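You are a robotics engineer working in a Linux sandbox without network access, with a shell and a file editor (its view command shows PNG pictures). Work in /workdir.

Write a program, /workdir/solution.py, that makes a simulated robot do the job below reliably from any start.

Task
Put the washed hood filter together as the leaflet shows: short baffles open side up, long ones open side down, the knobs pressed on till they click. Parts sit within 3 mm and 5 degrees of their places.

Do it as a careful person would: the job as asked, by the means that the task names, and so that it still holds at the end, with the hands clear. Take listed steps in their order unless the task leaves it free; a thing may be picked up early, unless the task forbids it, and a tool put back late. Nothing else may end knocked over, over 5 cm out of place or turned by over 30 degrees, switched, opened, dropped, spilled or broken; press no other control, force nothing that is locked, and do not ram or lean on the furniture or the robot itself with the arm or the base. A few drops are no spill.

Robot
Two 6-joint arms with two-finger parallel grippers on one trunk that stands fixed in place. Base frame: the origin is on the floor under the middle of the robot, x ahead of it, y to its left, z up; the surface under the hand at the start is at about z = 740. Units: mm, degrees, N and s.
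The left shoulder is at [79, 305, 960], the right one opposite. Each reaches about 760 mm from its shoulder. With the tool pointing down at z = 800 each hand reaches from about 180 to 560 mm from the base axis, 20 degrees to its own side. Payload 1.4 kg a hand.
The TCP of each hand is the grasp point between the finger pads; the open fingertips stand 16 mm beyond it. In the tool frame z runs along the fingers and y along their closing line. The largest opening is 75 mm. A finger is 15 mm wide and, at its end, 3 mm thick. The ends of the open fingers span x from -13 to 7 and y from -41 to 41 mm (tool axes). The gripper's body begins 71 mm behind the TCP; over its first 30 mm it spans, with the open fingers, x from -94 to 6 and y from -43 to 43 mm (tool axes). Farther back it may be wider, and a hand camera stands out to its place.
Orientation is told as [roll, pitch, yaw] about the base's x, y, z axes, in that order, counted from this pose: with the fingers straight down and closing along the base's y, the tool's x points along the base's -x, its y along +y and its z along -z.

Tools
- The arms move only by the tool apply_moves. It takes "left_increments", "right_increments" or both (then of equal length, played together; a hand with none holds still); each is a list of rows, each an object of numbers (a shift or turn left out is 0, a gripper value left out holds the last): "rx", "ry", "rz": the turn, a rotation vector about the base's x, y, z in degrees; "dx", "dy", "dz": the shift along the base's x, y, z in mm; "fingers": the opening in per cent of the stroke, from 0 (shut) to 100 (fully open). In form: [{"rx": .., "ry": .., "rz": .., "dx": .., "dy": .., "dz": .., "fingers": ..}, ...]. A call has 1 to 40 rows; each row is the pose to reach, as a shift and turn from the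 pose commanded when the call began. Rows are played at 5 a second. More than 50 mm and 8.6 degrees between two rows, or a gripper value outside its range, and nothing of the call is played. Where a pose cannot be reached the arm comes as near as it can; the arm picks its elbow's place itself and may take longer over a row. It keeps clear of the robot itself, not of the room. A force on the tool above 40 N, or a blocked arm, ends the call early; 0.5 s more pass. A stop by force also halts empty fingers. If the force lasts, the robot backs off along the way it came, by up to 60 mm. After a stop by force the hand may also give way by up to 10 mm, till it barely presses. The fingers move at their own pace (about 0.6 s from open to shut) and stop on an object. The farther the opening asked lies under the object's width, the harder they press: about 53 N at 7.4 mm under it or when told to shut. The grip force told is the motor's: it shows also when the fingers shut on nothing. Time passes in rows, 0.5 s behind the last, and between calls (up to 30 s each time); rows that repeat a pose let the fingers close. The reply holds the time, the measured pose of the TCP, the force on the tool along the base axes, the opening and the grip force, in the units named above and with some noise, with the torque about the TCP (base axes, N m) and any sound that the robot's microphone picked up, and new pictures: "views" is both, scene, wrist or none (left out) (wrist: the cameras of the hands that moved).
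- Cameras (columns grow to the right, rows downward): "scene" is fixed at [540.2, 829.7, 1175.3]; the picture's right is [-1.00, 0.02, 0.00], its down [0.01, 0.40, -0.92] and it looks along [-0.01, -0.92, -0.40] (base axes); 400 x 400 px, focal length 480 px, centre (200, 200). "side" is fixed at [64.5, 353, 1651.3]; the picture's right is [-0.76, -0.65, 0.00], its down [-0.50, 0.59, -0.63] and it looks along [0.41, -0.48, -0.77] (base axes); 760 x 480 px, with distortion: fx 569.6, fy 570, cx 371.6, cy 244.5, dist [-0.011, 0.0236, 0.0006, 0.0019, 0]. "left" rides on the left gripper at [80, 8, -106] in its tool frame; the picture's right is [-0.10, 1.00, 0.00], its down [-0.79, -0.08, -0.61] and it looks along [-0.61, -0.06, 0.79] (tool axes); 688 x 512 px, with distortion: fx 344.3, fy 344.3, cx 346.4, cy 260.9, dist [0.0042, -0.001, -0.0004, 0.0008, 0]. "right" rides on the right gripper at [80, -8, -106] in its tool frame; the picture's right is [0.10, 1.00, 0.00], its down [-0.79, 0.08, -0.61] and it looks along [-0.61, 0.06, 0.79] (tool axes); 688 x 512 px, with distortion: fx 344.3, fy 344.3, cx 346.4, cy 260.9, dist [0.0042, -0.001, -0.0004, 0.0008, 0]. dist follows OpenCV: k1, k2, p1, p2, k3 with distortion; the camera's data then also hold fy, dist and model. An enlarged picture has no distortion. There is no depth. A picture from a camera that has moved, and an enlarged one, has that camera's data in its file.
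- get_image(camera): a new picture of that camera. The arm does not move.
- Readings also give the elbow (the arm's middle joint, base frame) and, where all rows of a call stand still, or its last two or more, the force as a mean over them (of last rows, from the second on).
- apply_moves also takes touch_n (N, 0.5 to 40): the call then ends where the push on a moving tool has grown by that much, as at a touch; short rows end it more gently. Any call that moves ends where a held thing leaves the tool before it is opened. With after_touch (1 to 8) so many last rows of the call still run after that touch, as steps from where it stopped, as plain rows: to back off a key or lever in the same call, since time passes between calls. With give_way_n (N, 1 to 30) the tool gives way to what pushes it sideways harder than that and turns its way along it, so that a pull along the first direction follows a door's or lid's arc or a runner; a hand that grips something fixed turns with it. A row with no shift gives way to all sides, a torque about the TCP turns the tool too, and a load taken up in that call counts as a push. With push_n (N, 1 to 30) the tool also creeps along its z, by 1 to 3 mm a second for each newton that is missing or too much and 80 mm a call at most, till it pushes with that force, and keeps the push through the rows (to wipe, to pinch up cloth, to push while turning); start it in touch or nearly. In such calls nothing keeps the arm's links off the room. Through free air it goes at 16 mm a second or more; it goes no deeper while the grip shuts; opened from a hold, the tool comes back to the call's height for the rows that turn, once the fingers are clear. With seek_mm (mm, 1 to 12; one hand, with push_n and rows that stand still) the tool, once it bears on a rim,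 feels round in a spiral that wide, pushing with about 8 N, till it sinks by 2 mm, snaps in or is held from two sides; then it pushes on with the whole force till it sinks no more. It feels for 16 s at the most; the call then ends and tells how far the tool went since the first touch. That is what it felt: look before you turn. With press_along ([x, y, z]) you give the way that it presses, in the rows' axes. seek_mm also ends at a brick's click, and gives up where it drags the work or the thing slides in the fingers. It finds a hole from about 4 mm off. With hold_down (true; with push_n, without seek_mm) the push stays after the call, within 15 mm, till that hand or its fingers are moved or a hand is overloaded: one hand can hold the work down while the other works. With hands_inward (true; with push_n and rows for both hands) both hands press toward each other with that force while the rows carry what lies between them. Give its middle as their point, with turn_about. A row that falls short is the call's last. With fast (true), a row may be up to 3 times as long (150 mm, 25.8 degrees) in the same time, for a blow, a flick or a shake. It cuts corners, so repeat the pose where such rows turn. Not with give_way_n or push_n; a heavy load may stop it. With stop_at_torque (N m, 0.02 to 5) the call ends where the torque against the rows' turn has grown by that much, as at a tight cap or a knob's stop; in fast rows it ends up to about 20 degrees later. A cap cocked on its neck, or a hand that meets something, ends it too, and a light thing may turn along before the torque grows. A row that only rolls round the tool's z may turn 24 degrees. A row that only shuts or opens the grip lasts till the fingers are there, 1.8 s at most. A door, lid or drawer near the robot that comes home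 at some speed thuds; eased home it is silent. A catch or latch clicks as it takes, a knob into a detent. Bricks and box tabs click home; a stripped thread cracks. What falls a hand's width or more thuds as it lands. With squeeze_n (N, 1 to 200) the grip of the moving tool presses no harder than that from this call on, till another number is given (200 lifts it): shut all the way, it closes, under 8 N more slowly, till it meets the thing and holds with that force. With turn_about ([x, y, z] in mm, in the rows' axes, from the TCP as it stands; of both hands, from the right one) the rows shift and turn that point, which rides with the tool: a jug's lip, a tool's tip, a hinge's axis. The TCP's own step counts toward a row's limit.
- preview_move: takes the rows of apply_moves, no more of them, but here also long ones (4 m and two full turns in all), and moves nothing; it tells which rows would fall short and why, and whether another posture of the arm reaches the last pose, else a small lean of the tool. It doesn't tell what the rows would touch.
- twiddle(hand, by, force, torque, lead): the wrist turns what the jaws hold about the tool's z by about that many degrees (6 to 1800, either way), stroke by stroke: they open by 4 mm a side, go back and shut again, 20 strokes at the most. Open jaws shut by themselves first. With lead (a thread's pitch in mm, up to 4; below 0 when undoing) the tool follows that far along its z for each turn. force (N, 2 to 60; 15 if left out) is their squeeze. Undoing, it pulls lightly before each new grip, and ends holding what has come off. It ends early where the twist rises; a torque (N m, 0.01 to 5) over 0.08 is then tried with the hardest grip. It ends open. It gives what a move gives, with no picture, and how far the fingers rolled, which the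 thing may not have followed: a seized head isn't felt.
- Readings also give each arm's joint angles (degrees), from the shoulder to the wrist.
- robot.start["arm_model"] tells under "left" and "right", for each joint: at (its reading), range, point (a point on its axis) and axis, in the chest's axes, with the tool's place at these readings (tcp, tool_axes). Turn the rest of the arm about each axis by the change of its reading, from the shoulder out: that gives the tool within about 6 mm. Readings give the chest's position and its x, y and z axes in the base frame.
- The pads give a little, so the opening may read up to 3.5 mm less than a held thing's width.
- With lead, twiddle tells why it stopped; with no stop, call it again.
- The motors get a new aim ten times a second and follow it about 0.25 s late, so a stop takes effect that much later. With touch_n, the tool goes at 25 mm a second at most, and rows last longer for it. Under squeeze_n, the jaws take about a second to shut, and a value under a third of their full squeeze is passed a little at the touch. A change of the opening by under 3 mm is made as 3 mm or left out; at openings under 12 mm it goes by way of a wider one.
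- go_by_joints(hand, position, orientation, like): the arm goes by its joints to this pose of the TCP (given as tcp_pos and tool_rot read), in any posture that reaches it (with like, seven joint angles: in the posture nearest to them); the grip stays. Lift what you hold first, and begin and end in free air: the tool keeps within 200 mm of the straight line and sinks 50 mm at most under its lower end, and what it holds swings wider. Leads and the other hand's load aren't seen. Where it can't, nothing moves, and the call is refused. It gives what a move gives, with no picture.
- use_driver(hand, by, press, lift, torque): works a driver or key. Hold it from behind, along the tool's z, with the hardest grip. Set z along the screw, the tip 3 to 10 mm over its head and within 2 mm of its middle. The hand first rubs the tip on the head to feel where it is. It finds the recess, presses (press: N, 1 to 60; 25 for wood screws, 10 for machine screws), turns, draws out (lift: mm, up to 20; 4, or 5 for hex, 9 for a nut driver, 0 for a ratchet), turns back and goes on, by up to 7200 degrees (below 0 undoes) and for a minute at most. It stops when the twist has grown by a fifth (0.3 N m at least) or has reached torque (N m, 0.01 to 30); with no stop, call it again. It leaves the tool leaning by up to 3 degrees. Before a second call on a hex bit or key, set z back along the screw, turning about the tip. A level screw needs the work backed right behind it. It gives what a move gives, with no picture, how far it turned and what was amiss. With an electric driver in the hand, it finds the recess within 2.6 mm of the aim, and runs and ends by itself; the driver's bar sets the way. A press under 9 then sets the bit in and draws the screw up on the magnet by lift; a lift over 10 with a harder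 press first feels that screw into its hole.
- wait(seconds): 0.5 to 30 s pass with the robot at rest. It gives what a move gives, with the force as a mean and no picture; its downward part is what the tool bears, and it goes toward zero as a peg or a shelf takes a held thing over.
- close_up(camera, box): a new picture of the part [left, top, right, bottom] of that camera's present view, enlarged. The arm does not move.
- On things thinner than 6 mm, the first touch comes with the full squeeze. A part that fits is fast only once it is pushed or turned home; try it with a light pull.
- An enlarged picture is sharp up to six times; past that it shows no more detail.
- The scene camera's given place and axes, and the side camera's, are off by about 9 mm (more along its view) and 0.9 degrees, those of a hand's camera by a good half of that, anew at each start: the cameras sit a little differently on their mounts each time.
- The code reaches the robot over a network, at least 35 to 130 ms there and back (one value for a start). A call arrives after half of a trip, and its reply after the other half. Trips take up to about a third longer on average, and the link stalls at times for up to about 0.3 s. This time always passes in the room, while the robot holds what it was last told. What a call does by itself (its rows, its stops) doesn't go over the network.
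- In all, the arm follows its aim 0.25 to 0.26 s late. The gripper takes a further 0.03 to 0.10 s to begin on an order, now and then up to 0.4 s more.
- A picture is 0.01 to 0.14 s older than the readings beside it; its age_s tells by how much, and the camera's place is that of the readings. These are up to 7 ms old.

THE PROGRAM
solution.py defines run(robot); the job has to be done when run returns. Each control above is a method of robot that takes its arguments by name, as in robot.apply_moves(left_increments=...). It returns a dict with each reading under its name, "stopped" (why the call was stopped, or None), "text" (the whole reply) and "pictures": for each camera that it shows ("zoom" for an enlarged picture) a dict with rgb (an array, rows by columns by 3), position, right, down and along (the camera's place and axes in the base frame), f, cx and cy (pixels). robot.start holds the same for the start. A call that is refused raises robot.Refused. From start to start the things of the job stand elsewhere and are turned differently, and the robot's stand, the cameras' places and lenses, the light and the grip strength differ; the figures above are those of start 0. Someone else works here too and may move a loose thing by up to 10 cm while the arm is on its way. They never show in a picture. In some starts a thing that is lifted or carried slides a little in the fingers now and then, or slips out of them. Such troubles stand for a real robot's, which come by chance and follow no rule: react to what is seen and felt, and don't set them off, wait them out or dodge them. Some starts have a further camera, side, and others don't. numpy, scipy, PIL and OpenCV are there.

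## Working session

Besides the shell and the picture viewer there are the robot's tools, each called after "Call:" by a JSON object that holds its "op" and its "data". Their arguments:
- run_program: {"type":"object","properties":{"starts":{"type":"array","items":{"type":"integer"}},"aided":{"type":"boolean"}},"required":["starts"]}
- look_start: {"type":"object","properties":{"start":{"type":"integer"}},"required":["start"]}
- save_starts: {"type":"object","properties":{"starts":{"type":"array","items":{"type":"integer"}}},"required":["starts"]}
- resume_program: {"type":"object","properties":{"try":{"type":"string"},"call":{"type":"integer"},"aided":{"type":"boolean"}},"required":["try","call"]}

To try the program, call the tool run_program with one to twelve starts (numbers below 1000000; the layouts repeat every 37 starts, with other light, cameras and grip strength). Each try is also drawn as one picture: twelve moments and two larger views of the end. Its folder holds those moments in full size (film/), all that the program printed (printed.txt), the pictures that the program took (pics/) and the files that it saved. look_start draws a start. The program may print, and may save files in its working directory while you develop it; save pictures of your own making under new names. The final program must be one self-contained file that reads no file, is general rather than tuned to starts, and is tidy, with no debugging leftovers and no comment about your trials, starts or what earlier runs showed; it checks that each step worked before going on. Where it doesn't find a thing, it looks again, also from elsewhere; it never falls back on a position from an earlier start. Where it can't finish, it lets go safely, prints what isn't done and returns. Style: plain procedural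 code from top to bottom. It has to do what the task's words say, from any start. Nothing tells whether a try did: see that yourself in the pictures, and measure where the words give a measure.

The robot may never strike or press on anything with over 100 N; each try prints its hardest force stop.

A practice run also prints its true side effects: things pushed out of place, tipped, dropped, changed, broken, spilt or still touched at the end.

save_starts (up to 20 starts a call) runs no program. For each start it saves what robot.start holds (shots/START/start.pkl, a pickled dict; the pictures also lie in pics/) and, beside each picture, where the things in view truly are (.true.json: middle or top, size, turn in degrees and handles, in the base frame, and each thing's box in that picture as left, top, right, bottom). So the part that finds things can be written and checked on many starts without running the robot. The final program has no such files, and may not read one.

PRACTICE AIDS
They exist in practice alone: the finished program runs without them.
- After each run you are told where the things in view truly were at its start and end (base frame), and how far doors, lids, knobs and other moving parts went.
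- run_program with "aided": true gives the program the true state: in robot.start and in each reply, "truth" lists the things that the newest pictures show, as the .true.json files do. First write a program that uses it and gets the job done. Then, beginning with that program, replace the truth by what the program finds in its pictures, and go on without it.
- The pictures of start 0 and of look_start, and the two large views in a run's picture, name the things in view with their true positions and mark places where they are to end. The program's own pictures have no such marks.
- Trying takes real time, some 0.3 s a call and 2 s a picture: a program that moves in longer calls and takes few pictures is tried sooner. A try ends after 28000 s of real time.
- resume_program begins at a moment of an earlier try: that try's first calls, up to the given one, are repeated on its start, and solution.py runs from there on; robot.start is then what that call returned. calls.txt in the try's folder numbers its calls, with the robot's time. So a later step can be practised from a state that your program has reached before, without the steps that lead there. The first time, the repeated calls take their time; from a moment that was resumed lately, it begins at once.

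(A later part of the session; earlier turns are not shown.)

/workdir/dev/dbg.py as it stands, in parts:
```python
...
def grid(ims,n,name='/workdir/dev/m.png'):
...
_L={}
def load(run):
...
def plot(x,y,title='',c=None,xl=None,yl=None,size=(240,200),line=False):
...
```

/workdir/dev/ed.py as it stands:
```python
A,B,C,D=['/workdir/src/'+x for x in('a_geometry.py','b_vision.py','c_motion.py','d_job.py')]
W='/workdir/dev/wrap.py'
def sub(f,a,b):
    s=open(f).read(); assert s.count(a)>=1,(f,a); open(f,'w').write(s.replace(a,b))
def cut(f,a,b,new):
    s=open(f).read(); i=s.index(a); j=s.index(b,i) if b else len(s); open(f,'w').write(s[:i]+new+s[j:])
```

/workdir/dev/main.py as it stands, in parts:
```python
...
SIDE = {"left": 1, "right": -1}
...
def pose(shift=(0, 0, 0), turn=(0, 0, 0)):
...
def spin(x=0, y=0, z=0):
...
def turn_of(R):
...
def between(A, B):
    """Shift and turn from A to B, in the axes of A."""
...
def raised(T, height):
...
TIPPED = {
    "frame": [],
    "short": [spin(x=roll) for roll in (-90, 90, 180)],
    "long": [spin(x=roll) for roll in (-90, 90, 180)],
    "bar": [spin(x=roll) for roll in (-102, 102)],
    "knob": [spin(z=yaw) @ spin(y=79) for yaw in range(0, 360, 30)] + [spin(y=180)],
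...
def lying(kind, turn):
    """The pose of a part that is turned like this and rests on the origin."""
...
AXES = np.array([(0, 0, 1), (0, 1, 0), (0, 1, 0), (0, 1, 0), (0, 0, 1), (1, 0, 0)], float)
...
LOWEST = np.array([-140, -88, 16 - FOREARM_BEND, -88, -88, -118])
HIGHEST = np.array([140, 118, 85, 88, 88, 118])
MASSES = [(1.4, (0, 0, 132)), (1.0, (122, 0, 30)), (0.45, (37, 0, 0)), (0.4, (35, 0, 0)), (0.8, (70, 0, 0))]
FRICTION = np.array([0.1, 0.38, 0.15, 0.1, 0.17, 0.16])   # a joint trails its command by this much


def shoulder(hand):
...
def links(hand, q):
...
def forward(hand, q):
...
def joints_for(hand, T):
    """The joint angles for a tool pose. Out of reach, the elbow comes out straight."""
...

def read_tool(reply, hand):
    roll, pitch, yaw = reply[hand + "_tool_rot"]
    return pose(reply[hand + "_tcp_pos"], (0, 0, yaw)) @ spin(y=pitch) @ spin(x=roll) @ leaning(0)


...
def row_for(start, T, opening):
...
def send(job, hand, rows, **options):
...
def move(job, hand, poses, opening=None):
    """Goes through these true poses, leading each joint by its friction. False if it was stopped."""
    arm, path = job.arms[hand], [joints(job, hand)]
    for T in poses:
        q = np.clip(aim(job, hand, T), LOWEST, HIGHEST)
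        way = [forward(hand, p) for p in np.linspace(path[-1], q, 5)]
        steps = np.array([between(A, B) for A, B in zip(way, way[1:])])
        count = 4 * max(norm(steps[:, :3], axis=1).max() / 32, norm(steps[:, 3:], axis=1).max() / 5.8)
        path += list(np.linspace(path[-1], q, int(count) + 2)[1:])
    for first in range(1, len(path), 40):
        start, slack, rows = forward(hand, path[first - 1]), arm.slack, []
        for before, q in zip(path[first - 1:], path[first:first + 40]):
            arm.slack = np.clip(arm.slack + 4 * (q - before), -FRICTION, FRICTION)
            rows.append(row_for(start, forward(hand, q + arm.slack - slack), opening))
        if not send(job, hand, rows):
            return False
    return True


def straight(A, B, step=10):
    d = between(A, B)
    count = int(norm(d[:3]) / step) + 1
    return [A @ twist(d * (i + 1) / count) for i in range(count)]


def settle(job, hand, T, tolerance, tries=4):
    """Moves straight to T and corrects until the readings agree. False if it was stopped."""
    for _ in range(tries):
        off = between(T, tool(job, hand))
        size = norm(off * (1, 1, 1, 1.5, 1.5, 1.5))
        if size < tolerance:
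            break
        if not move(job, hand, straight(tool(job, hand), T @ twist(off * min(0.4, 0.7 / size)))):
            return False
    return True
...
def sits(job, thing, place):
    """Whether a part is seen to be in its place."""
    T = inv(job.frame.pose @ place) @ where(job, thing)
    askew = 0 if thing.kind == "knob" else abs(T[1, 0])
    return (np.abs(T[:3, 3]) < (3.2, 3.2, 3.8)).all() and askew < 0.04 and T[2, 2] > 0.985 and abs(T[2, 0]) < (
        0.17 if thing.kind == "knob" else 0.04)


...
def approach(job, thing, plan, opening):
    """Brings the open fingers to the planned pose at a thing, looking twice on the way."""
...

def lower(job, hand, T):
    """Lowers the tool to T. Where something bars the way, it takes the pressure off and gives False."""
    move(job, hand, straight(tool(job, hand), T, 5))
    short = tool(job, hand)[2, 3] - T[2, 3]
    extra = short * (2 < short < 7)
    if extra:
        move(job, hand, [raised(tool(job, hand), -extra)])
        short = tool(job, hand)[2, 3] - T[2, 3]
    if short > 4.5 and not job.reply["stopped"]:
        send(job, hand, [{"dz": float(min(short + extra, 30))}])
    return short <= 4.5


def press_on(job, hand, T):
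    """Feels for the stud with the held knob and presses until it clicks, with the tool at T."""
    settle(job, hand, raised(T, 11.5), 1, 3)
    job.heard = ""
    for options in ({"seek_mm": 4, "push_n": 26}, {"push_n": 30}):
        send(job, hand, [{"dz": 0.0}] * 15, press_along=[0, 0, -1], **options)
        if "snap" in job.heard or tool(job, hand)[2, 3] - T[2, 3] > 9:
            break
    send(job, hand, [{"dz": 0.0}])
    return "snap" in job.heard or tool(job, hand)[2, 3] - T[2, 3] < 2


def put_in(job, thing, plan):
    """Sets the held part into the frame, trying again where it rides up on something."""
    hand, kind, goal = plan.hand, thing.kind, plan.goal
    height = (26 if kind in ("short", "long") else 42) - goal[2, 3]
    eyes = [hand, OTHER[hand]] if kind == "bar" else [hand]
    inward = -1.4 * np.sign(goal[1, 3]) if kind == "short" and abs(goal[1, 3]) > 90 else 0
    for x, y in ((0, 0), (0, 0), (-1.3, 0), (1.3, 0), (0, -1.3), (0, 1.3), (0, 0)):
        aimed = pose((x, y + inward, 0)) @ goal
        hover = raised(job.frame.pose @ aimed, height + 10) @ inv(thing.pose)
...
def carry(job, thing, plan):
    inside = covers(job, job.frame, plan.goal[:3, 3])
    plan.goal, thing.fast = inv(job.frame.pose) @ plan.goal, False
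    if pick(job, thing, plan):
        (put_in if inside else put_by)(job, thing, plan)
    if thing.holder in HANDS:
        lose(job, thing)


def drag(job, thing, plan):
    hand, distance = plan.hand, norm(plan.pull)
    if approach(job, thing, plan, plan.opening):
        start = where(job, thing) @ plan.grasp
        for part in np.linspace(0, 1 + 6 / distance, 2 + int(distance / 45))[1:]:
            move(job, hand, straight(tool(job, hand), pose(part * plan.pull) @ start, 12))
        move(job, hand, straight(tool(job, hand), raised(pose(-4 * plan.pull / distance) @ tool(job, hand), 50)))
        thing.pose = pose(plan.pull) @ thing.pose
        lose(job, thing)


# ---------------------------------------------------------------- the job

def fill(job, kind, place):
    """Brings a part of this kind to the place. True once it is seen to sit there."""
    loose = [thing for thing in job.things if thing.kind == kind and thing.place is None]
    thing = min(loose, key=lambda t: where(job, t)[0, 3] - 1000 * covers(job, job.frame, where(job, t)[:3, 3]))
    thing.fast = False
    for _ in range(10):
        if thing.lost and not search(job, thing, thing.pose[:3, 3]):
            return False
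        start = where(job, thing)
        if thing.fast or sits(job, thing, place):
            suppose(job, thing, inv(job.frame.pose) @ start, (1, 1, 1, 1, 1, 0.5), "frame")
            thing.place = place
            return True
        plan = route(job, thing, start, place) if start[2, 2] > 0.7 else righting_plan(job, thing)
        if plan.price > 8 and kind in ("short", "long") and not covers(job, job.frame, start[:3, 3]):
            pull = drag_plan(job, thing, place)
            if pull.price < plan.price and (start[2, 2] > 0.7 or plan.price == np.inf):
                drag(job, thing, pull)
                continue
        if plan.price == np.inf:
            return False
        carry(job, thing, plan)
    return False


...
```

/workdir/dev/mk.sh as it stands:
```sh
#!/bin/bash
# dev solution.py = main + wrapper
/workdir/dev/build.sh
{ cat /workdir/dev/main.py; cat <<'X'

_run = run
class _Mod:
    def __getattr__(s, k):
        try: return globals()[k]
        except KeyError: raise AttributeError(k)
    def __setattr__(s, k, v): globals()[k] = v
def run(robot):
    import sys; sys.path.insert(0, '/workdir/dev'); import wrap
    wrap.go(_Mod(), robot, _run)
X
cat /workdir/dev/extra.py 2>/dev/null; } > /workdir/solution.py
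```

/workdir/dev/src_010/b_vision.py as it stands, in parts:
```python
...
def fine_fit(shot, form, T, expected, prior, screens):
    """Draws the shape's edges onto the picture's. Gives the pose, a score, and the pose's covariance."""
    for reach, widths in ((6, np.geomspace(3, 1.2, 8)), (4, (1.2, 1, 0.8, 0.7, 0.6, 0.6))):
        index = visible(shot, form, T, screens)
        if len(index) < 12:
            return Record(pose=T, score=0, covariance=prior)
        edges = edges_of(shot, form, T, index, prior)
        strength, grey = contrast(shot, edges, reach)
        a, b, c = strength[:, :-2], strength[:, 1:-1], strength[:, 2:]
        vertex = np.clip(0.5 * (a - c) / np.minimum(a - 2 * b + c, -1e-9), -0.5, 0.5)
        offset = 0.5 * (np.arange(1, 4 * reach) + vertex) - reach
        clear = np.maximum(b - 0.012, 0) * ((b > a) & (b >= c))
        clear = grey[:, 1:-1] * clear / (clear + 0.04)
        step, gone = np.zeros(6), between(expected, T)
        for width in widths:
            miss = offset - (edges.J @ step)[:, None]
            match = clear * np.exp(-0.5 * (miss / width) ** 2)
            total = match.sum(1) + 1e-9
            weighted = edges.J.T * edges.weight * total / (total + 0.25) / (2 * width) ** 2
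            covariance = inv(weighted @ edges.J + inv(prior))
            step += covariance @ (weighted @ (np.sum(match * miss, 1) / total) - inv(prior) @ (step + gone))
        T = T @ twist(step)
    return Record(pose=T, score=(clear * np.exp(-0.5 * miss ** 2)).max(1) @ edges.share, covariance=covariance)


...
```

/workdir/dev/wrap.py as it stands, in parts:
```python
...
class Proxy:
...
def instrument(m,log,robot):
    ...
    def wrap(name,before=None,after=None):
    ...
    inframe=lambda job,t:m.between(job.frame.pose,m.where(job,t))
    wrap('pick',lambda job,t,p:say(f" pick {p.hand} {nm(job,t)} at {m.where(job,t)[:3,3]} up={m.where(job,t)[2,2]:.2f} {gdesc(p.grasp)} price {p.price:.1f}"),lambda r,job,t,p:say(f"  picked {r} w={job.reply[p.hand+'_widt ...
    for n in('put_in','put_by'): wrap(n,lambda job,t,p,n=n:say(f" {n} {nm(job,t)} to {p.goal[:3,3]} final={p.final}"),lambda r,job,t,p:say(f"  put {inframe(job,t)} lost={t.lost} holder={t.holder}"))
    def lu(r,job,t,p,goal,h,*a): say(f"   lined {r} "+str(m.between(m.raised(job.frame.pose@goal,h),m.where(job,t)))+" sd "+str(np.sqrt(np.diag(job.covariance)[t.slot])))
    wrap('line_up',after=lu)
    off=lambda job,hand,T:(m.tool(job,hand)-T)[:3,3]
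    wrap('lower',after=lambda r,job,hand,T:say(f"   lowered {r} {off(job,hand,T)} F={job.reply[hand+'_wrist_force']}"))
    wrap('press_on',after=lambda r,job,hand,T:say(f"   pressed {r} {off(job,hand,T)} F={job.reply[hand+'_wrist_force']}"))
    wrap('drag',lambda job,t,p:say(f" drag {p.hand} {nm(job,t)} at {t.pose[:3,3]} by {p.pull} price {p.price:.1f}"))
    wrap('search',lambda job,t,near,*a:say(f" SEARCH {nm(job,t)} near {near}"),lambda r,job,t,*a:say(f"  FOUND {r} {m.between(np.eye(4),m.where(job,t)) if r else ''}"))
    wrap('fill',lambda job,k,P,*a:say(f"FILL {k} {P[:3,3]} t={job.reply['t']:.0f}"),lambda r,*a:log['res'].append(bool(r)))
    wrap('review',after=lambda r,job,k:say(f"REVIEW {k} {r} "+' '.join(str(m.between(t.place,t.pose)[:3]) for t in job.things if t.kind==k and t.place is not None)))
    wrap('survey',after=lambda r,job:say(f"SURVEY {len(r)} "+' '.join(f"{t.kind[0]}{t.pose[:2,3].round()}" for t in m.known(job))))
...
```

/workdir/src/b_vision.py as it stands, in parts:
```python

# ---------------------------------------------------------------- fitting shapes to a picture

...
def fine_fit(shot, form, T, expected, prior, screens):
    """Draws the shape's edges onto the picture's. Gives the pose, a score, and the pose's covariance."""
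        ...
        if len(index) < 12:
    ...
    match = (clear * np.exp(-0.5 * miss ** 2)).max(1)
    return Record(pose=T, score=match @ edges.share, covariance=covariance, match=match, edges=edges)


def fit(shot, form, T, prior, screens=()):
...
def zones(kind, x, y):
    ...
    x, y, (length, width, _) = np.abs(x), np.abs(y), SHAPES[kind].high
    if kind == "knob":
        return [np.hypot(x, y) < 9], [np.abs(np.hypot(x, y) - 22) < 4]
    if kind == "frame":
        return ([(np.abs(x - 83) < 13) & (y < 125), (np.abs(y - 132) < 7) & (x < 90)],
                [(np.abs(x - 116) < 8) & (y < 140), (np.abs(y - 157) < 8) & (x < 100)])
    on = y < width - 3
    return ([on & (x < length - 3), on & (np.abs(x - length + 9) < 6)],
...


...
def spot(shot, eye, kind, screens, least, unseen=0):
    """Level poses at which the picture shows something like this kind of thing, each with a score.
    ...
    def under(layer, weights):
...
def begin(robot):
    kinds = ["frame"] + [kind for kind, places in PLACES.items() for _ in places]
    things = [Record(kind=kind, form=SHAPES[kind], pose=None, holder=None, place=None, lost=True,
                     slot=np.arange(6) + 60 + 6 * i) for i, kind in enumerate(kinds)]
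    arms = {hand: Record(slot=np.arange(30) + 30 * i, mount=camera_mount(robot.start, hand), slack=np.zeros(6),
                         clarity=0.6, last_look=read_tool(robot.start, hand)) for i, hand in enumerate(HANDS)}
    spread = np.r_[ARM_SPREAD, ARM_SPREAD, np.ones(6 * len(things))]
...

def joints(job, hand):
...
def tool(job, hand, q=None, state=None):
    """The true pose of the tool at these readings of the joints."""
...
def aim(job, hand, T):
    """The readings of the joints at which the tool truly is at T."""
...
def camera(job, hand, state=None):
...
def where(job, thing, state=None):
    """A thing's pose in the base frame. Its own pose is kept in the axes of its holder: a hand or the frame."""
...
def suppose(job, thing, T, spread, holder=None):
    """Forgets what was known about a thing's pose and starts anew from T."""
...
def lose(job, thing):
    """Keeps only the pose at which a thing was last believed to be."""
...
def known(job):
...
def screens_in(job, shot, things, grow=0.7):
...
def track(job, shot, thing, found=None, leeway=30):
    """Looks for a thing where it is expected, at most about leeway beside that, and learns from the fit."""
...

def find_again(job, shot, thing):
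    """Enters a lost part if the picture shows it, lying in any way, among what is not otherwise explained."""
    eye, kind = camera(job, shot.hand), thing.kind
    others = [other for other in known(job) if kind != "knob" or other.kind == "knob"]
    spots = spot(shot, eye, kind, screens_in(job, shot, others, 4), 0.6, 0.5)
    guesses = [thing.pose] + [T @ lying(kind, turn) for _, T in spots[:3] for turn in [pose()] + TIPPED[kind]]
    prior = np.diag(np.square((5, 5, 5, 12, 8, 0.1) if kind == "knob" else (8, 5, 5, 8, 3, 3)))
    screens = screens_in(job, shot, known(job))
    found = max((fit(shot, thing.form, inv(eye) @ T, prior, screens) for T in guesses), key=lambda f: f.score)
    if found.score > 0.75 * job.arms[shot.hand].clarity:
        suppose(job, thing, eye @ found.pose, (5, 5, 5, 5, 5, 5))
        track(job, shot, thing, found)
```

```bash
cd /workdir/dev; cat > k2.py <<'E'
from dbg import *
import sys,dbg
def jac(hand,q):
    fr=m.links(hand,q); p=m.forward(hand,q)[:3,3]; J=np.zeros((6,6))
    for j in range(6):
        a=fr[j][:3,:3]@m.AXES[j]; J[:3,j]=np.cross(a,p-fr[j][:3,3])/1000; J[3:,j]=a
    return J
def series(run):
    L=load(run); out=[]; r0=L['calls'][0][2]; cmd={h:m.read_tool(r0,h) for h in m.HANDS}; seg={h:0 for h in m.HANDS}
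    for n,(name,kw,r) in enumerate(L['calls']):
        if name!='apply_moves': continue
        for h in m.HANDS:
            rows=kw.get(h+'_increments')
            if not rows: continue
            w=rows[-1]; T=cmd[h].copy(); T[:3,:3]=m.spin(w.get('rx',0),w.get('ry',0),w.get('rz',0))[:3,:3]@T[:3,:3]; T[:3,3]+=[w.get(k,0) for k in('dx','dy','dz')]
            if r['stopped'] or 'push_n' in kw or 'out of reach' in r['text']: T=m.read_tool(r,h); seg[h]+=1; cmd[h]=T; continue
            cmd[h]=T; q=m.joints_for(h,m.read_tool(r,h)); qc=m.joints_for(h,T)
            tau=jac(h,q).T@np.r_[r[h+'_wrist_force'],r[h+'_moment']]
            out.append((n,m.SIDE[h],seg[h],*(qc-q),*tau,*q))
    return np.array(out)
if __name__=='__main__':
  ims=[]
  for run in sys.argv[1:]:
    S=series(run); dbg._L.clear()
    for s in(1,-1):
        X=S[S[:,1]==s]; d=np.diff(X,axis=0); ok=(d[:,2]==0)&(np.abs(d[:,15:21]).max(1)<4); d=d[ok]
        k=[-np.sum(d[:,3+j]*d[:,9+j])/np.sum(d[:,3+j]**2)*57.3 for j in range(6)]
        c=[np.corrcoef(d[:,3+j],d[:,9+j])[0,1] for j in range(6)]
        print(run,s,len(d),np.round(k,1),np.round(c,2))
        if len(ims)<18: ims+=[plot(d[:,3+j],d[:,9+j],f'j{j+1} {np.ptp(d[:,3+j]):.1f}deg {np.ptp(d[:,9+j]):.1f}Nm',size=(200,160)) for j in range(6)]
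  grid(ims,6)
E
OMP_NUM_THREADS=1 python k2.py 011_start4 011_start5 010_start3
```

```text
011_start4 1 47 [  0.2  45.2   0.3   2.4   1.  -15.9] [ 0.   -0.23 -0.01 -0.01 -0.02  0.17]
011_start4 -1 84 [-7.7 14.7 51.8 29.7 -2.8 -1.7] [ 0.03 -0.13 -0.17 -0.15  0.05  0.04]
011_start5 1 60 [ 13.8  25.5 -18.8  70.9   5.2  14.6] [-0.07 -0.16  0.08 -0.35 -0.12 -0.21]
011_start5 -1 125 [ 19.5  49.9  74.6 -15.6   5.6   3.2] [-0.08 -0.34 -0.29  0.1  -0.13 -0.07]
010_start3 1 182 [31.3 43.2 12.8  0.   6.4  7.3] [-0.13 -0.32 -0.12  0.   -0.15 -0.33]
010_start3 -1 60 [-40.2  28.9 128.9   9.7  -5.2  -4.1] [ 0.14 -0.23 -0.41 -0.04  0.09  0.06]
```

View /workdir/dev/m.png

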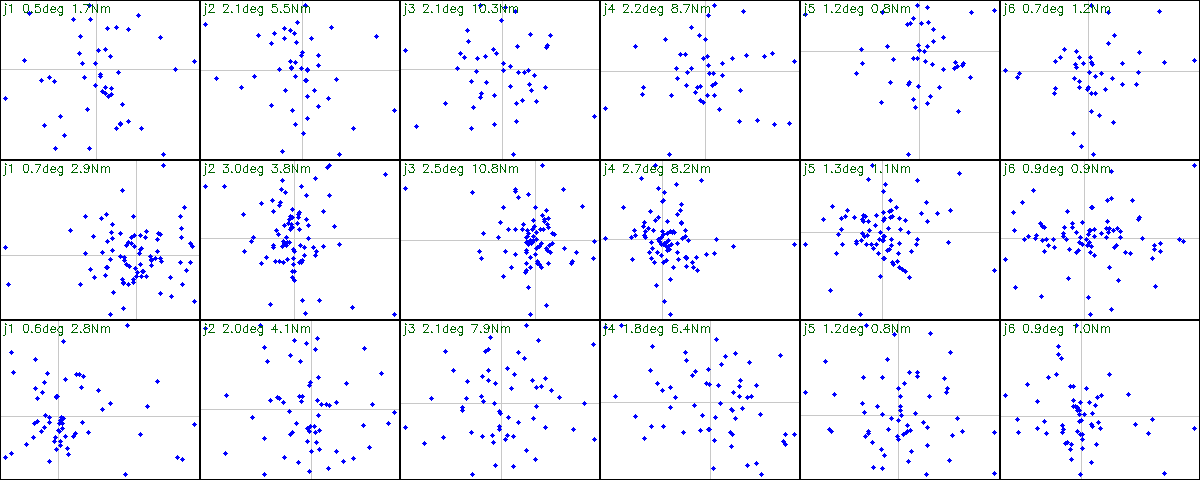

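```bash
cd /workdir; grep -h "lowered False" runs/01*/trace.txt | head -30; grep -c "lowered False" runs/01*/trace.txt
```

```text
  91    lowered False [ 1.2  1.8 15.3  0.4  0.   0.3] F=[2.1, -1.4, 8.6]
 109    lowered False [-1.1  0.9 14.6  0.   0.1  0.2] F=[4.1, -2.9, 6.7]
 116    lowered False [-1.2 -0.3 13.8 -0.2  0.   0.1] F=[-1.0, 0.8, 8.0]
 126    lowered False [ 1.1  0.9 15.   0.2  0.  -0.1] F=[3.7, -2.5, 9.1]
 133    lowered False [ 0.  -0.2 14.2  0.4 -0.1  0. ] F=[5.6, -2.9, 6.2]
 140    lowered False [ 0.4 -0.6 13.8  0.2 -0.  -0.1] F=[4.3, -3.1, 7.6]
  59    lowered False [ 0.9  1.7  7.6  0.6 -0.2  0.1] F=[1.6, 0.4, 1.5]
  49    lowered False [ 0.4 -1.9 14.8 -0.8 -0.2 -0.2] F=[-3.0, -1.6, 3.1]
 165    lowered False [  3.4 -10.5  29.2  -7.8  -1.1   0.4] F=[-8.9, 1.9, -4.2]
 171    lowered False [-0.2  1.1 11.1 -0.1 -0.4  0. ] F=[-6.8, -5.4, 3.1]
 183    lowered False [ 0.9  0.5 11.6  0.  -0.7 -0.6] F=[-6.1, -2.9, 3.0]
 214    lowered False [ 2.3  0.4 10.7 -0.  -0.5  0.3] F=[0.9, -1.5, 3.1]
 334    lowered False [ 1.3  8.2 14.3  2.3 -0.3  0.4] F=[-0.1, 0.2, 4.1]
 617    lowered False [-1.2  2.2  6.6  2.5 -1.   1. ] F=[-5.6, -0.5, 8.8]
 625    lowered False [ 1.3 -1.8 11.9 -0.7 -0.7 -0. ] F=[-7.2, 1.4, 3.5]
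  75    lowered False [ 1.  -1.3 14.6 -0.5 -0.5  0. ] F=[-3.9, 1.9, 4.0]
  81    lowered False [ 7.1 -6.  13.9 -1.  -1.8 -0.1] F=[-4.3, 4.3, 3.2]
  91    lowered False [ 5.1 -3.5 15.5] F=[-2.7, 2.1, -0.2]
 238    lowered False [ 2.   0.6 15.2] F=[-0.4, 0.9, 0.0]
 199    lowered False [ 0.8 -0.5  8.3] F=[-2.4, -3.0, 0.2]
 229    lowered False [ 1.6  2.9 10. ] F=[-8.8, -7.2, 0.1]
 239    lowered False [0.4 0.3 9. ] F=[-4.0, -2.9, -0.7]
 264    lowered False [ 1.2  0.9 10.3] F=[5.7, 4.1, 0.1]
 366    lowered False [ 4.2  1.9 15.4] F=[-0.8, -0.7, -1.2]
 107    lowered False [-0.   0.1  6.1] F=[-2.0, 0.9, 0.8]
runs/010_start113/trace.txt:6
runs/010_start117/trace.txt:0
runs/010_start121/trace.txt:0
runs/010_start123/trace.txt:1
runs/010_start124/trace.txt:2
runs/010_start3/trace.txt:6
runs/010_start4/trace.txt:0
runs/010_start8/trace.txt:2
runs/011_start0/trace.txt:0
runs/011_start1/trace.txt:0
runs/011_start11/trace.txt:0
runs/011_start14/trace.txt:0
runs/011_start4/trace.txt:2
runs/011_start5/trace.txt:5
runs/011_start8/trace.txt:1
runs/011_start9/trace.txt:0
```

```bash
cd /workdir; cat > dev/exp_press.py <<'E'
import sys; sys.path.insert(0,'/workdir/dev')
import main as m, numpy as np, pickle
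np.set_printoptions(precision=1,suppress=True,linewidth=200)
def jac(hand,q):
    fr=m.links(hand,q); p=m.forward(hand,q)[:3,3]; J=np.zeros((6,6))
    for j in range(6):
        a=fr[j][:3,:3]@m.AXES[j]; J[:3,j]=np.cross(a,p-fr[j][:3,3])/1000; J[3:,j]=a
    return J
def run(robot):
    r=robot.wait(seconds=1)
    hand=min(m.HANDS,key=lambda h:r[h+'_tcp_pos'][2])
    T0=m.read_tool(r,hand); q0=m.joints_for(hand,T0); cmd=T0; log=[]
    qs=m.joints_for(hand,m.raised(T0,-3.5)); J=jac(hand,qs); K=np.array([200,200,200,200,100,100.])
    def go(q,tag):
        nonlocal cmd
        T=m.forward(hand,q)
        r=robot.apply_moves(**{hand+'_increments':[m.row_for(cmd,T,None)]*3}); cmd=T
        M=m.read_tool(r,hand); qm=m.joints_for(hand,M); tau=jac(hand,qm).T@np.r_[r[hand+'_mean force'],r[hand+'_moment']]
        log.append((tag,q,qm,tau,r[hand+'_mean force'],r[hand+'_moment']))
        print(tag,(M-T0)[:3,3],m.turn_of(M@m.inv(T0)),'F',np.array(r[hand+'_mean force']),'dq',q-qm,'tau',tau,'snap'*('snap' in r['text']),(r['stopped'] or '')[20:60])
        if r['stopped']: cmd=M
        return not r['stopped']
    go(qs,0)
    for F in (3,6,9,12,16,20,24,28,32):
        if not go(qs+np.degrees(J.T@[0,0,-F,0,0,0]/K),F): break
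    qs=m.joints_for(hand,m.raised(T0,-11.5))
    for F in (24,):
        base=qs+np.degrees(J.T@[0,0,-F,0,0,0]/K)
        for j in range(6):
            for s in(1,-1): go(base+s*(np.arange(6)==j)*(0.6,1,1,1.5,2,2)[j],f'j{j+1}{s:+}')
    for F in (16,8,0): go(qs+np.degrees(J.T@[0,0,-F,0,0,0]/K),F)
    pickle.dump(log,open('exp.pkl','wb'))
E
cp dev/exp_press.py solution.py
```

```text
(no output)
```

Call:
{"op": "resume_program", "data": {"try": "011_start5", "call": 412}}

```text
start 5: the program ran to its end; ended at 633 s after 26 calls; force stops 0; side effects: filter knob3 is still touched; picture: runs/012_start5/film.png
truly, at the start (base frame, mm): filter frame middle [598.0, 8.0, 763.0], turned -89.0 degrees; short baffle middle [445.0, 352.0, 750.0], turned 1.0 degrees; short baffle middle [508.0, 357.0, 750.0], turned -1.0 degrees; short baffle middle [571.0, 353.0, 750.0], turned 1.0 degrees; short baffle middle [634.0, 358.0, 750.0], turned -1.0 degrees; short baffle middle [697.0, 354.0, 750.0], turned 1.0 degrees; long baffle middle [446.0, -359.0, 750.0], turned -16.0 degrees; long baffle middle [508.0, -371.0, 750.0], turned -14.0 degrees; long baffle middle [568.0, -391.0, 750.0], turned -16.0 degrees; long baffle middle [630.0, -403.0, 750.0], turned -14.0 degrees; clamp bar middle [364.0, 35.0, 762.0], turned -84.0 degrees; clamp bar middle [412.0, 40.0, 762.0], turned -84.0 degrees; black snap knob middle [407.0, -262.0, 754.0], turned -105.0 degrees; black snap knob middle [393.0, -314.0, 754.0], turned -105.0 degrees; black snap knob middle [379.0, -366.0, 754.0], turned -105.0 degrees; black snap knob middle [365.0, -419.0, 754.0], turned -105.0 degrees
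truly, at the end (base frame, mm): filter frame middle [600.0, 8.0, 763.0], turned -89.0 degrees; short baffle middle [601.0, -96.0, 754.0], turned -90.0 degrees; short baffle middle [600.0, -44.0, 754.0], turned -90.0 degrees; short baffle middle [600.0, 8.0, 754.0], turned -90.0 degrees; short baffle middle [600.0, 61.0, 754.0], turned -89.0 degrees; short baffle middle [599.0, 112.0, 754.0], turned -89.0 degrees; long baffle middle [600.0, 86.0, 760.0], turned -90.0 degrees; long baffle middle [599.0, 34.0, 760.0], turned -89.0 degrees; long baffle middle [601.0, -18.0, 760.0], turned -89.0 degrees; long baffle middle [601.0, -70.0, 760.0], turned -89.0 degrees; clamp bar middle [688.0, 9.0, 785.0], turned -90.0 degrees; clamp bar middle [511.0, 7.0, 785.0], turned -90.0 degrees; black snap knob middle [407.0, -262.0, 754.0], turned -105.0 degrees; black snap knob middle [393.0, -314.0, 754.0], turned -105.0 degrees; black snap knob middle [379.0, -366.0, 754.0], turned -105.0 degrees; black snap knob middle [687.0, 141.0, 784.0], turned 31.0 degrees
0.8  9.5] dq [-0.1  2.8  1.4  2.6  0.5  0.1] tau [-0.4 -4.9 -2.  -0.3 -0.1  0. ]  
24 [ -0.5   0.  -12.7] [-0.4 -0.1 -0.1] F [-7.2  1.1 11. ] dq [-0.1  3.5  1.8  2.8  0.5  0.1] tau [-0.4 -5.5 -2.  -0.2 -0.1  0. ]  
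28 [ -0.8   0.3 -14. ] [-0.4  0.1 -0.2] F [-9.7  1.5 13.3] dq [-0.2  4.1  2.4  2.8  0.6  0. ] tau [-0.5 -6.4 -2.1  0.1 -0.   0.1] snap 
32 [ -0.8   0.3 -14.4] [-0.3  0.1 -0.2] F [-10.4   1.9  14.7] dq [-0.1  4.7  2.8  3.   0.5 -0. ] tau [-0.3 -7.2 -2.5 -0.1 -0.1  0. ]  
j1+1 [ -0.2   0.7 -13.9] [-0.4  0.1 -0.2] F [-12.2   1.2  13.1] dq [ 0.4  4.1  2.4  1.4  0.7 -0. ] tau [-1.  -5.9 -1.4  0.5 -0.2  0. ]  
j1-1 [ -0.9  -3.1 -14. ] [-0.3 -0.  -0.6] F [-9.4  2.4 13.3] dq [-0.4  4.1  2.4  1.6  0.5 -0.1] tau [ 0.1 -6.4 -2.1  0.1  0.   0. ]  
j2+1 [  0.1  -0.4 -14.6] [-0.3  0.1 -0.4] F [-13.5   2.2  16.1] dq [-0.1  4.9  2.7  1.3  0.6 -0.1] tau [-0.7 -7.4 -2.1  0.4 -0.2 -0. ]  
j2-1 [  0.3  -0.4 -13.7] [-0.3 -0.1 -0.3] F [-4.1  0.6 11.3] dq [-0.1  3.   2.5  1.6  0.5 -0.1] tau [-0.3 -6.2 -3.  -0.8 -0.1  0. ]  
j3+1 [  0.1  -0.3 -14.3] [-0.4 -0.4 -0.3] F [-5.1  0.6 14.2] dq [-0.1  4.2  2.8  2.5  0.5 -0. ] tau [-0.4 -7.8 -3.9 -1.1 -0.   0.1]  
j3-1 [  0.8  -0.5 -13.6] [-0.3 -0.2 -0.4] F [-11.3   2.1  11.2] dq [-0.1  4.   1.6  1.7  0.6 -0.2] tau [-0.4 -4.8 -0.9  0.6 -0.1  0. ]  
j4+1 [  0.5  -0.5 -14. ] [-0.2 -0.1 -0.5] F [-6.2  0.8 12.1] dq [-0.1  3.9  2.6  3.1  0.6 -0.3] tau [-0.4 -6.3 -2.7 -0.4 -0.   0.1]  
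j4-1 [  1.1  -0.7 -13.9] [-0.2 -0.4 -0.4] F [-9.5  1.8 13.4] dq [-0.1  3.9  2.6  0.4  0.5 -0.2] tau [-0.3 -6.5 -2.3 -0.  -0.   0.1]  
j5+1 [  1.2  -0.2 -14.1] [ 0.2 -0.7  0.2] F [-4.9  0.5 13.5] dq [ 0.1  4.1  2.1  2.4  1.6 -0. ] tau [-0.5 -7.5 -3.7 -1.  -0.2 -0.1]  
j5-1 [  1.   -1.6 -14.2] [-0.7 -0.7 -0.7] F [-3.6  0.5 12.2] dq [-0.1  4.1  1.9  2.8 -1.  -0.2] tau [-0.1 -6.9 -3.6 -1.1  0.1  0.1]  
j6+1 [  1.7  -0.7 -14.3] [-0.1 -0.8 -1. ] F [-9.4  1.7 12.3] dq [-0.1  4.   2.1  2.6  0.8  1.2] tau [-0.3 -5.9 -1.9  0.1 -0.2 -0.2]  
j6-1 [  1.9  -1.  -14.3] [-0.9 -0.5  0.2] F [-11.1   2.7  12.7] dq [-0.1  3.8  2.4  2.4  0.5 -1.4] tau [-0.1 -5.9 -1.6  0.3  0.1  0.3]  
16 [  2.3  -1.1 -13.5] [-0.6 -0.8 -0.1] F [-5.1  0.5  8.8] dq [-0.1  2.5  1.4  2.3  0.5  0.2] tau [-0.5 -4.7 -2.  -0.5 -0.1  0. ]  
8 [  2.8  -1.2 -12.6] [-0.6 -0.9 -0.1] F [-3.6  0.5  4. ] dq [-0.1  1.1  0.6  1.9  0.5  0.2] tau [-0.3 -1.9 -0.5  0.1 -0.1 -0. ]  
0 [  3.3  -1.4 -11.7] [-0.8 -0.8 -0.2] F [-4.5  0.7  0.3] dq [-0.1 -0.4  0.1  1.3  0.6  0.2] tau [-0.3  0.5  1.   0.7 -0.   0. ]
```

```bash
cd /workdir; head -12 runs/012_start5/printed.txt; python - <<'E'
import pickle,numpy as np
L=pickle.load(open('runs/012_start5/exp.pkl','rb'))
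d=np.array([l[1]-l[2] for l in L]); t=np.array([l[3] for l in L])
for j in range(6):
    A=np.c_[np.radians(d[:,j]),np.ones(len(d))]; c=np.linalg.lstsq(A,-t[:,j],rcond=None)[0]; print(j+1,c.round(1),np.std(A@c+t[:,j]).round(2))
E
```

```text
0 [-0.2  0.3 -5.6] [0. 0. 0.] F [ 0.2 -0.1  1.3] dq [-0.  -0.2 -0.2  0.4  0.  -0. ] tau [ 0.  -0.8 -0.5 -0.2  0.   0. ]  
3 [-0.3 -0.2 -9.5] [-0.1  0.1 -0.1] F [-4.   0.1  1.3] dq [-0.  -0.1  0.3  0.8  0.2 -0. ] tau [-0.6 -0.1  0.6  0.5 -0.1 -0. ]  
6 [ -0.4  -0.2 -10. ] [-0.2  0.1 -0.1] F [ 1.2 -0.7  2.4] dq [-0.   0.5  0.3  1.2  0.3  0. ] tau [-0.2 -1.6 -1.2 -0.5 -0.  -0. ]  
9 [ -0.1  -0.1 -10.8] [-0.4  0.  -0.2] F [-3.1  0.4  4.7] dq [-0.1  0.9  0.6  1.6  0.6  0. ] tau [-0.2 -2.4 -0.9 -0.1 -0.   0. ]  
12 [ -0.2   0.  -11.1] [-0.3 -0.  -0.2] F [-6.8  1.2  5.3] dq [-0.1  1.4  0.9  1.8  0.5  0.1] tau [-0.2 -2.1 -0.   0.6 -0.1 -0. ]  
16 [ -0.3  -0.1 -11.9] [-0.4 -0.1 -0.2] F [-1.2  0.2  7.8] dq [-0.1  2.1  1.1  2.3  0.5  0.1] tau [-0.1 -4.5 -2.5 -0.8 -0.1  0. ]  
20 [ -0.4  -0.1 -12.4] [-0.4 -0.1 -0.2] F [-5.2  0.8  9.5] dq [-0.1  2.8  1.4  2.6  0.5  0.1] tau [-0.4 -4.9 -2.  -0.3 -0.1  0. ]  
24 [ -0.5   0.  -12.7] [-0.4 -0.1 -0.1] F [-7.2  1.1 11. ] dq [-0.1  3.5  1.8  2.8  0.5  0.1] tau [-0.4 -5.5 -2.  -0.2 -0.1  0. ]  
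28 [ -0.8   0.3 -14. ] [-0.4  0.1 -0.2] F [-9.7  1.5 13.3] dq [-0.2  4.1  2.4  2.8  0.6  0. ] tau [-0.5 -6.4 -2.1  0.1 -0.   0.1] snap 
32 [ -0.8   0.3 -14.4] [-0.3  0.1 -0.2] F [-10.4   1.9  14.7] dq [-0.1  4.7  2.8  3.   0.5 -0. ] tau [-0.3 -7.2 -2.5 -0.1 -0.1  0. ]  
j1+1 [ -0.2   0.7 -13.9] [-0.4  0.1 -0.2] F [-12.2   1.2  13.1] dq [ 0.4  4.1  2.4  1.4  0.7 -0. ] tau [-1.  -5.9 -1.4  0.5 -0.2  0. ]  
j1-1 [ -0.9  -3.1 -14. ] [-0.3 -0.  -0.6] F [-9.4  2.4 13.3] dq [-0.4  4.1  2.4  1.6  0.5 -0.1] tau [ 0.1 -6.4 -2.1  0.1  0.   0. ]  
1 [68.7  0.4] 0.16
2 [81.9  0.7] 0.61
3 [55.3  0.1] 0.81
4 [14.8 -0.4] 0.48
5 [7.3 0. ] 0.06
6 [ 9.3 -0. ] 0.03
```

```bash
cd /workdir; grep -v '     #' runs/011_start14/trace.txt | cut -c1-220 | head -30; cd dev; python - <<'E'
from dbg import *
L=load('011_start14')
for n in range(14,45):
    name,kw,r=L['calls'][n]
    if name=='apply_moves':
        h='left' if 'left_increments' in kw else 'right'; w=kw[h+'_increments'][-1]
        print(n,h,len(kw[h+'_increments']),np.round([w.get(k,0) for k in('dx','dy','dz')],1),r[h+'_tcp_pos'],r[h+'_tool_rot'],r[h+'_wrist_force'])
    else: print(n,name,[t['centre'] for t in r.get('truth',[]) if t['name']=='filter frame'])
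E
```

```text
   0  SEARCH frame0 near [550  40]
   3   FOUND True [616.6  95.7 744.   -0.   -0.    1.3]
  26 SURVEY 0 f[610. 106.] s[404. 440.] s[668. 493.] s[616. 487.] s[527. 465.] s[465. 456.] l[ 494. -262.] l[ 682. -247.] l[ 557. -254.] l[ 620. -254.] b[380. 128.] b[428. 130.] k[ 433. -291.] k[ 430. -237.] k[ 426. -183
  26  drag left frame0 at [609.8 106.2 743.4] by [-20.   -0.6   0.1] price 0.9
  32     settle n=3 [-0.7  0.1 -0.8]
  34     settle n=1 [-0.6 -0.3  1. ]
  36  SEARCH frame0 near [589.3 106.9 743.5]
  38   FOUND True [608.8 108.6 743.6  -0.1   0.3   2.2]
  38 FILL short [   0.  -104.1    3.5] t=101
  38  pick left short1 at [404.3 439.9 744. ] up=1.00 g=[ 32.1 -16.2  20.4] z=[-6.4  0.  -7.7] price 1.9
  42     settle n=2 [-1.1 -0.4  0. ]
  45     settle n=2 [ 0.7 -0.4  0.3]
  46   picked True w=0.8
  46  put_in short1 to [   0.  -104.1    3.5] final=True
  50     settle n=2 [0.9 0.7 0.8]
  51    lined True [-0.5  0.9  2.8 -0.   0.1 -0.1] sd [0.6 0.3 0.4 0.3 0.3 0.2]
  53    lowered True [-0.   0.2  0.7] F=[1.5, -0.4, 1.6]
  56   put [   0.2 -104.     3.8    0.8   -0.9 -179.9] lost=False holder=frame
  56 FILL short [  0.  -52.1   3.5] t=131
  56  pick left short5 at [464.5 456.7 744.1] up=1.00 g=[ 30.2 -16.2  21.2] z=[-4.7  0.  -8.8] price 1.4
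  59     settle n=1 [-0.1  0.3 -0.5]
  61     settle n=1 [0.3 0.1 0.2]
  62   picked True w=0.9
  62  put_in short5 to [ -0.  -52.1   3.5] final=True
  66     settle n=2 [ 1.4 -0.8  1.7]
  67    lined True [ 0.3 -0.3  3.3  0.6 -0.4  0.1] sd [0.6 0.2 0.5 0.4 0.4 0.2]
  69    lowered True [ 0.6 -0.1  2.8] F=[8.4, -3.8, 1.5]
  72   put [  -0.1  -51.9    4.9    0.2    1.3 -179.6] lost=False holder=frame
  72 FILL short [0.  0.  3.5] t=157
  72  pick left short4 at [527.4 466.1 743.9] up=1.00 g=[ 30.2 -16.2  21.2] z=[-4.7  0.  -8.8] price 1.3
14 left 11 [-203.2  -85.3    4.6] [322.9, 374.5, 931.8] [-1.3, -13.6, -0.2] [2.4, 0.6, -0.3]
15 right 23 [157.1 456.9 -30. ] [454.5, 74.5, 900.5] [-0.3, -34.7, 11.4] [-5.1, -8.3, -2.2]
16 get_image [[623.0, 96.0, 763.0]]
17 right 10 [ 98.9 -19.1 -49.5] [553.5, 57.6, 853.4] [1.6, -42.8, 31.4] [-3.2, -2.3, -1.0]
18 get_image [[623.0, 96.0, 763.0]]
19 right 14 [-245.5   23.8   92.4] [311.2, 81.2, 939.2] [2.4, -22.9, 10.8] [0.7, -0.3, -0.5]
20 get_image [[623.0, 96.0, 763.0]]
21 right 17 [  31.1 -351.6   17.3] [343.8, -268.5, 961.6] [-0.2, -8.1, -1.1] [1.3, 0.2, 0.5]
22 get_image [[623.0, 96.0, 763.0]]
23 right 7 [ 95.9   1.1 -14.4] [435.0, -266.5, 947.3] [-0.8, -12.2, -1.4] [-2.0, -0.6, -1.0]
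24 get_image [[623.0, 96.0, 763.0]]
25 right 7 [80.  -1.9 -9.9] [515.6, -268.2, 938.5] [-0.6, -22.4, -1.8] [-1.7, 0.4, 0.2]
26 get_image [[623.0, 96.0, 763.0]]
27 right 12 [-209.4 -122.    -5.8] [309.8, -392.1, 931.4] [-2.3, -12.2, -3.0] [2.0, 0.2, 1.0]
28 left 18 [ 237.6 -285.9 -117.6] [562.4, 90.0, 819.7] [-4.4, -21.9, 2.7] [-8.2, 4.4, -0.5]
29 get_image [[623.0, 96.0, 763.0]]
30 left 3 [  0.3  -0.7 -28.4] [562.1, 88.7, 793.4] [-4.4, -22.0, 2.6] [8.9, -2.3, -0.1]
31 left 1 [ 1.   1.8 -2.1] [561.9, 89.8, 789.1] [-4.6, -21.9, 3.0] [0.4, 0.0, 0.8]
32 left 1 [ 0.9 -1.1  2.3] [562.0, 89.4, 789.8] [-4.6, -22.0, 3.0] [5.8, -2.6, -0.4]
33 get_image [[623.0, 96.0, 763.0]]
34 left 2 [  7.2  -0.  -17.2] [568.0, 89.1, 772.6] [-4.5, -21.8, 3.1] [-2.7, 0.7, 0.0]
35 left 3 [-24.8  -2.3   3.8] [560.2, 87.5, 777.7] [-5.8, -25.7, 3.9] [11.6, -3.8, -2.7]
36 left 6 [ 4.4  1.6 51.9] [548.8, 91.7, 821.5] [-4.2, -22.4, 2.9] [0.9, -0.1, -2.3]
37 left 7 [-35.5  14.1  93.9] [518.0, 102.2, 919.0] [-4.7, -22.9, -5.0] [3.4, -0.9, 0.3]
38 get_image [[622.0, 96.0, 763.0]]
39 left 25 [-100.8  286.1 -117. ] [414.6, 387.0, 804.9] [-4.0, -36.8, 105.0] [-5.1, 0.7, 1.4]
40 get_image [[622.0, 96.0, 763.0]]
41 left 3 [  0.1   1.9 -27.4] [413.9, 389.7, 777.9] [-4.0, -37.1, 105.6] [-0.3, 0.1, 0.5]
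42 left 1 [ 2.  -1.6  0.3] [413.5, 388.5, 776.7] [-3.6, -37.3, 105.2] [-2.9, 0.6, 0.2]
43 get_image [[622.0, 96.0, 763.0]]
44 left 2 [ -3.9  14.5 -15.3] [413.0, 401.6, 764.5] [-4.1, -37.1, 105.6] [0.7, -0.4, 0.7]
```

```bash
cd /workdir/dev; cat > e1.py <<'E'
from ed import *
sub(A,'''FRICTION = np.array([0.1, 0.38, 0.15, 0.1, 0.17, 0.16])   # a joint trails its command by this much
''','''FRICTION = np.array([0.1, 0.38, 0.15, 0.1, 0.17, 0.16])   # a joint trails its command by this much
STIFFNESS = np.radians([80, 80, 80, 40, 10, 10])          # N m for each degree that it trails
''')
sub(A,'''def read_tool(reply, hand):''','''def yielding(hand, q, force):
    """How far the soft joints give way while the tool exerts this force."""
    tip = forward(hand, q)[:3, 3]
    torques = [np.cross(tip - T[:3, 3], force) @ T[:3, :3] @ axis for T, axis in zip(links(hand, q), AXES)]
    return np.array(torques) / 1000 / STIFFNESS


def read_tool(reply, hand):''')
sub(C,'''        if not send(job, hand, rows):
            return False
    return True

''','''        if not send(job, hand, rows):
            arm.command = joints(job, hand)
            return False
    arm.command = path[-1]
    return True


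def bear(job, hand, T, force):
    """In touch with something: commands the tool so far beyond T that it exerts this force there."""
    arm, q = job.arms[hand], aim(job, hand, T)
    q = np.clip(q + yielding(hand, q, force), LOWEST, HIGHEST)
    path = np.linspace(arm.command, q, int(np.abs(q - arm.command).max() / 1.5) + 2)[1:]
    rows = [row_for(forward(hand, arm.command), forward(hand, p), None) for p in path]
    arm.command = q if send(job, hand, rows) else joints(job, hand)


def relax(job, hand):
    bear(job, hand, tool(job, hand), (0, 0, 0))

''')
cut(D,'def lower(job','def put_in(','''def lower(job, hand, T):
    """Lowers the tool to T. Where something bars the way, it takes the pressure off and gives False."""
    move(job, hand, straight(tool(job, hand), T, 5))
    if 2 < tool(job, hand)[2, 3] - T[2, 3] < 9:
        bear(job, hand, tool(job, hand), (0, 0, -2.5))
        relax(job, hand)
    down = tool(job, hand)[2, 3] - T[2, 3] < 4.5
    if not down:
        relax(job, hand)
    return down


def press_on(job, hand, T):
    """Slides the held knob onto its stud and presses ever harder until it clicks, with the tool at T."""
    settle(job, hand, raised(T, 11.5), 1, 3)
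    job.heard = ""
    move(job, hand, straight(tool(job, hand), raised(T, 1.5), 4))
    for newtons in range(4, 30, 4):
        bear(job, hand, tool(job, hand), (0, 0, -newtons))
        off = (tool(job, hand) - T)[:3, 3]
        if "snap" in job.heard or norm(off[:2]) > 7 or off[2] < -12 or newtons > 4 and off[2] > 3.5:
            break
    relax(job, hand)
    return "snap" in job.heard


''')
cut(D,'def drag(job','# ------','''def drag(job, thing, plan):
    """Draws a thing nearer with the tips of the open fingers, pulling harder as long as it does not follow."""
    hand, distance = plan.hand, norm(plan.pull)
    if not approach(job, thing, plan, plan.opening):
        return
    start, way, gone, newtons = where(job, thing) @ plan.grasp, plan.pull / distance, 0, 0
    for _ in range(int(distance / 10) + 7):
        bear(job, hand, pose(way * min(gone + 20, distance + 9)) @ start, newtons * way)
        before, gone = gone, (tool(job, hand) - start)[:3, 3] @ way
        newtons += 2 * (gone - before < 10)
        if gone > distance + 3 or newtons > 16:
            break
    relax(job, hand)
    move(job, hand, straight(tool(job, hand), raised(pose(-4 * way) @ tool(job, hand), 50)))
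    thing.pose = pose(way * max(gone - 6, 0)) @ thing.pose
    lose(job, thing)


''')
sub(D,"        if thing.fast or sits(job, thing, place):","        if thing.fast if kind == \"knob\" else sits(job, thing, place):")
sub(D,'''    askew = 0 if thing.kind == "knob" else abs(T[1, 0])
    return (np.abs(T[:3, 3]) < (3.2, 3.2, 3.8)).all() and askew < 0.04 and T[2, 2] > 0.985 and abs(T[2, 0]) < (
        0.17 if thing.kind == "knob" else 0.04)
''','''    return (np.abs(T[:3, 3]) < (3.2, 3.2, 3.8)).all() and (np.abs(T[1:3, 0]) < 0.04).all() and T[2, 2] > 0.985
''')
sub(D,"    thing.fast = False\n    for _ in range(10)","    for _ in range(10)")
sub(D,"plan.goal, thing.fast = inv(job.frame.pose) @ plan.goal, False","plan.goal = inv(job.frame.pose) @ plan.goal")
sub(B,"pose=None, holder=None, place=None, lost=True,\n                     slot","pose=None, home=None, holder=None, place=None,\n                     lost=True, fast=False, slot")
sub(B,'''slack=np.zeros(6),
                         clarity=0.6,''','''slack=np.zeros(6),
                         command=None, clarity=0.6,''')
sub(B,"covariance=covariance, match=match, edges=edges)","covariance=covariance)")
sub(B,'''        if kind == "knob":
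            score = under(np.maximum(dark, np.minimum(metal, 0)), on) - under(dark, around)
        else:
            score = under(metal, on - around)
        scores.append(score + unseen * np.minimum(1 - under(seen, on + around), 0.33) if unseen else score)
''','''        inside = under(np.maximum(dark, np.minimum(metal, 0)) if kind == "knob" else metal, on)
        score = inside - under(dark if kind == "knob" else metal, around)
        if unseen:
            score += unseen * np.minimum(1 - under(seen, on + around), 0.33)
        scores.append(score * (inside > 0.15))
''')
cut(B,'def find_again(',None,'''def find_again(job, shot, thing):
    """Enters a lost part if the picture shows it, lying in any way, among what is not otherwise explained."""
    def merit(found):
        T = eye @ found.pose
        taken = any(norm(between(T, where(job, other))[:3]) < 12 for other in known(job) if other is not job.frame)
        return found.score - 0.06 * (T[2, 2] < 0.7) - taken

    eye, kind = camera(job, shot.hand), thing.kind
    others = [other for other in known(job) if kind != "knob" or other.kind == "knob"]
    spots = spot(shot, eye, kind, screens_in(job, shot, others, 4), 0.6, 0.5)
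    guesses = [thing.pose] + [T @ lying(kind, turn) for _, T in spots[:3] for turn in [pose()] + TIPPED[kind]]
    prior = np.diag(np.square((5, 5, 5, 12, 8, 0.1) if kind == "knob" else (8, 5, 5, 8, 3, 3)))
    screens = screens_in(job, shot, known(job))
    found = max((fit(shot, thing.form, inv(eye) @ T, prior, screens) for T in guesses), key=merit)
    if merit(found) > 0.75 * job.arms[shot.hand].clarity:
        suppose(job, thing, eye @ found.pose, (5, 5, 5, 5, 5, 5))
        track(job, shot, thing, found)
''')
sub(W,"    wrap('drag',","    wrap('bear',after=lambda r,job,hand,T,F:say(f\"    bear {np.array(F)} {off(job,hand,T)} F={job.reply[hand+'_wrist_force']}\"))\n    wrap('drag',")
E
python e1.py && ./mk.sh && python -c "import main" && cat t4.py && OMP_NUM_THREADS=1 timeout 550 python t4.py 011_start11 011_start14 2>&1 | cut -c1-250
```

```text
# replay the survey's finding on logged pictures
from dbg import *
import dbg,sys,tr
class R:
    def __init__(s,L):
        s.start=dict(L['calls'][0][2]); s.start['pictures']={c:{**p,'rgb':cv2.imdecode(p['rgb'],1)} for c,p in s.start['pictures'].items()}
    def get_image(s,camera): return dict(text='',pictures={camera:s.p})
for run in sys.argv[1:]:
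    L=load(run); r=R(L); job=m.begin(r); o=''; t0=time.time(); T={}
    for i,n in enumerate(photos(run)[:12]):
        job.reply=L['calls'][n-1][2]; r.p=picture(L,n); shot=m.photo(job,L['calls'][n][1]['camera'])
        for t in L['calls'][n][2]['truth']: T[tuple(t['centre'])]=t
        if not job.frame.lost: 
            ok=m.track(job,shot,job.frame); o+='t' if ok else '-'
            if i==6 and not ok: job.frame.lost=True
        if job.frame.lost: m.find_frame(job,shot); o+='F' if not job.frame.lost else 'f'
        elif i%6>1: m.enter_parts(job,shot); o+=str(len(m.known(job)))
        o+=' '
    err=[]
    for th in m.known(job):
        g=min(T.values(),key=lambda t:m.norm(np.array(t['centre'][:2])-th.pose[:2,3])); err.append(f"{th.kind[0]}{m.norm(np.array(g['centre'][:2])-th.pose[:2,3]):.0f}"+('' if g['name']==tr.N[th.kind] else '!!'))
    print(run,o,' '.join(err),[round(a.clarity,2) for a in job.arms.values()],round(time.time()-t0),flush=True); dbg._L.clear()
011_start11 F t t8 t8 t12 t12 t t t12 t13 t14 t15  f8 s6 s7 s7 s6 l8 l7 l7 l7 b8 b8 k8 k8 k8 k8 [np.float64(0.62), np.float64(0.7)] 44
011_start14 F t t7 t12 t12 t12 t t t12 t14 t15 t16  f15 s19 s21 s20 s20 s19 l12 l14 l13 l13 b14 b15 k12 k13 k12 k11 [np.float64(0.63), np.float64(0.68)] 46
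```

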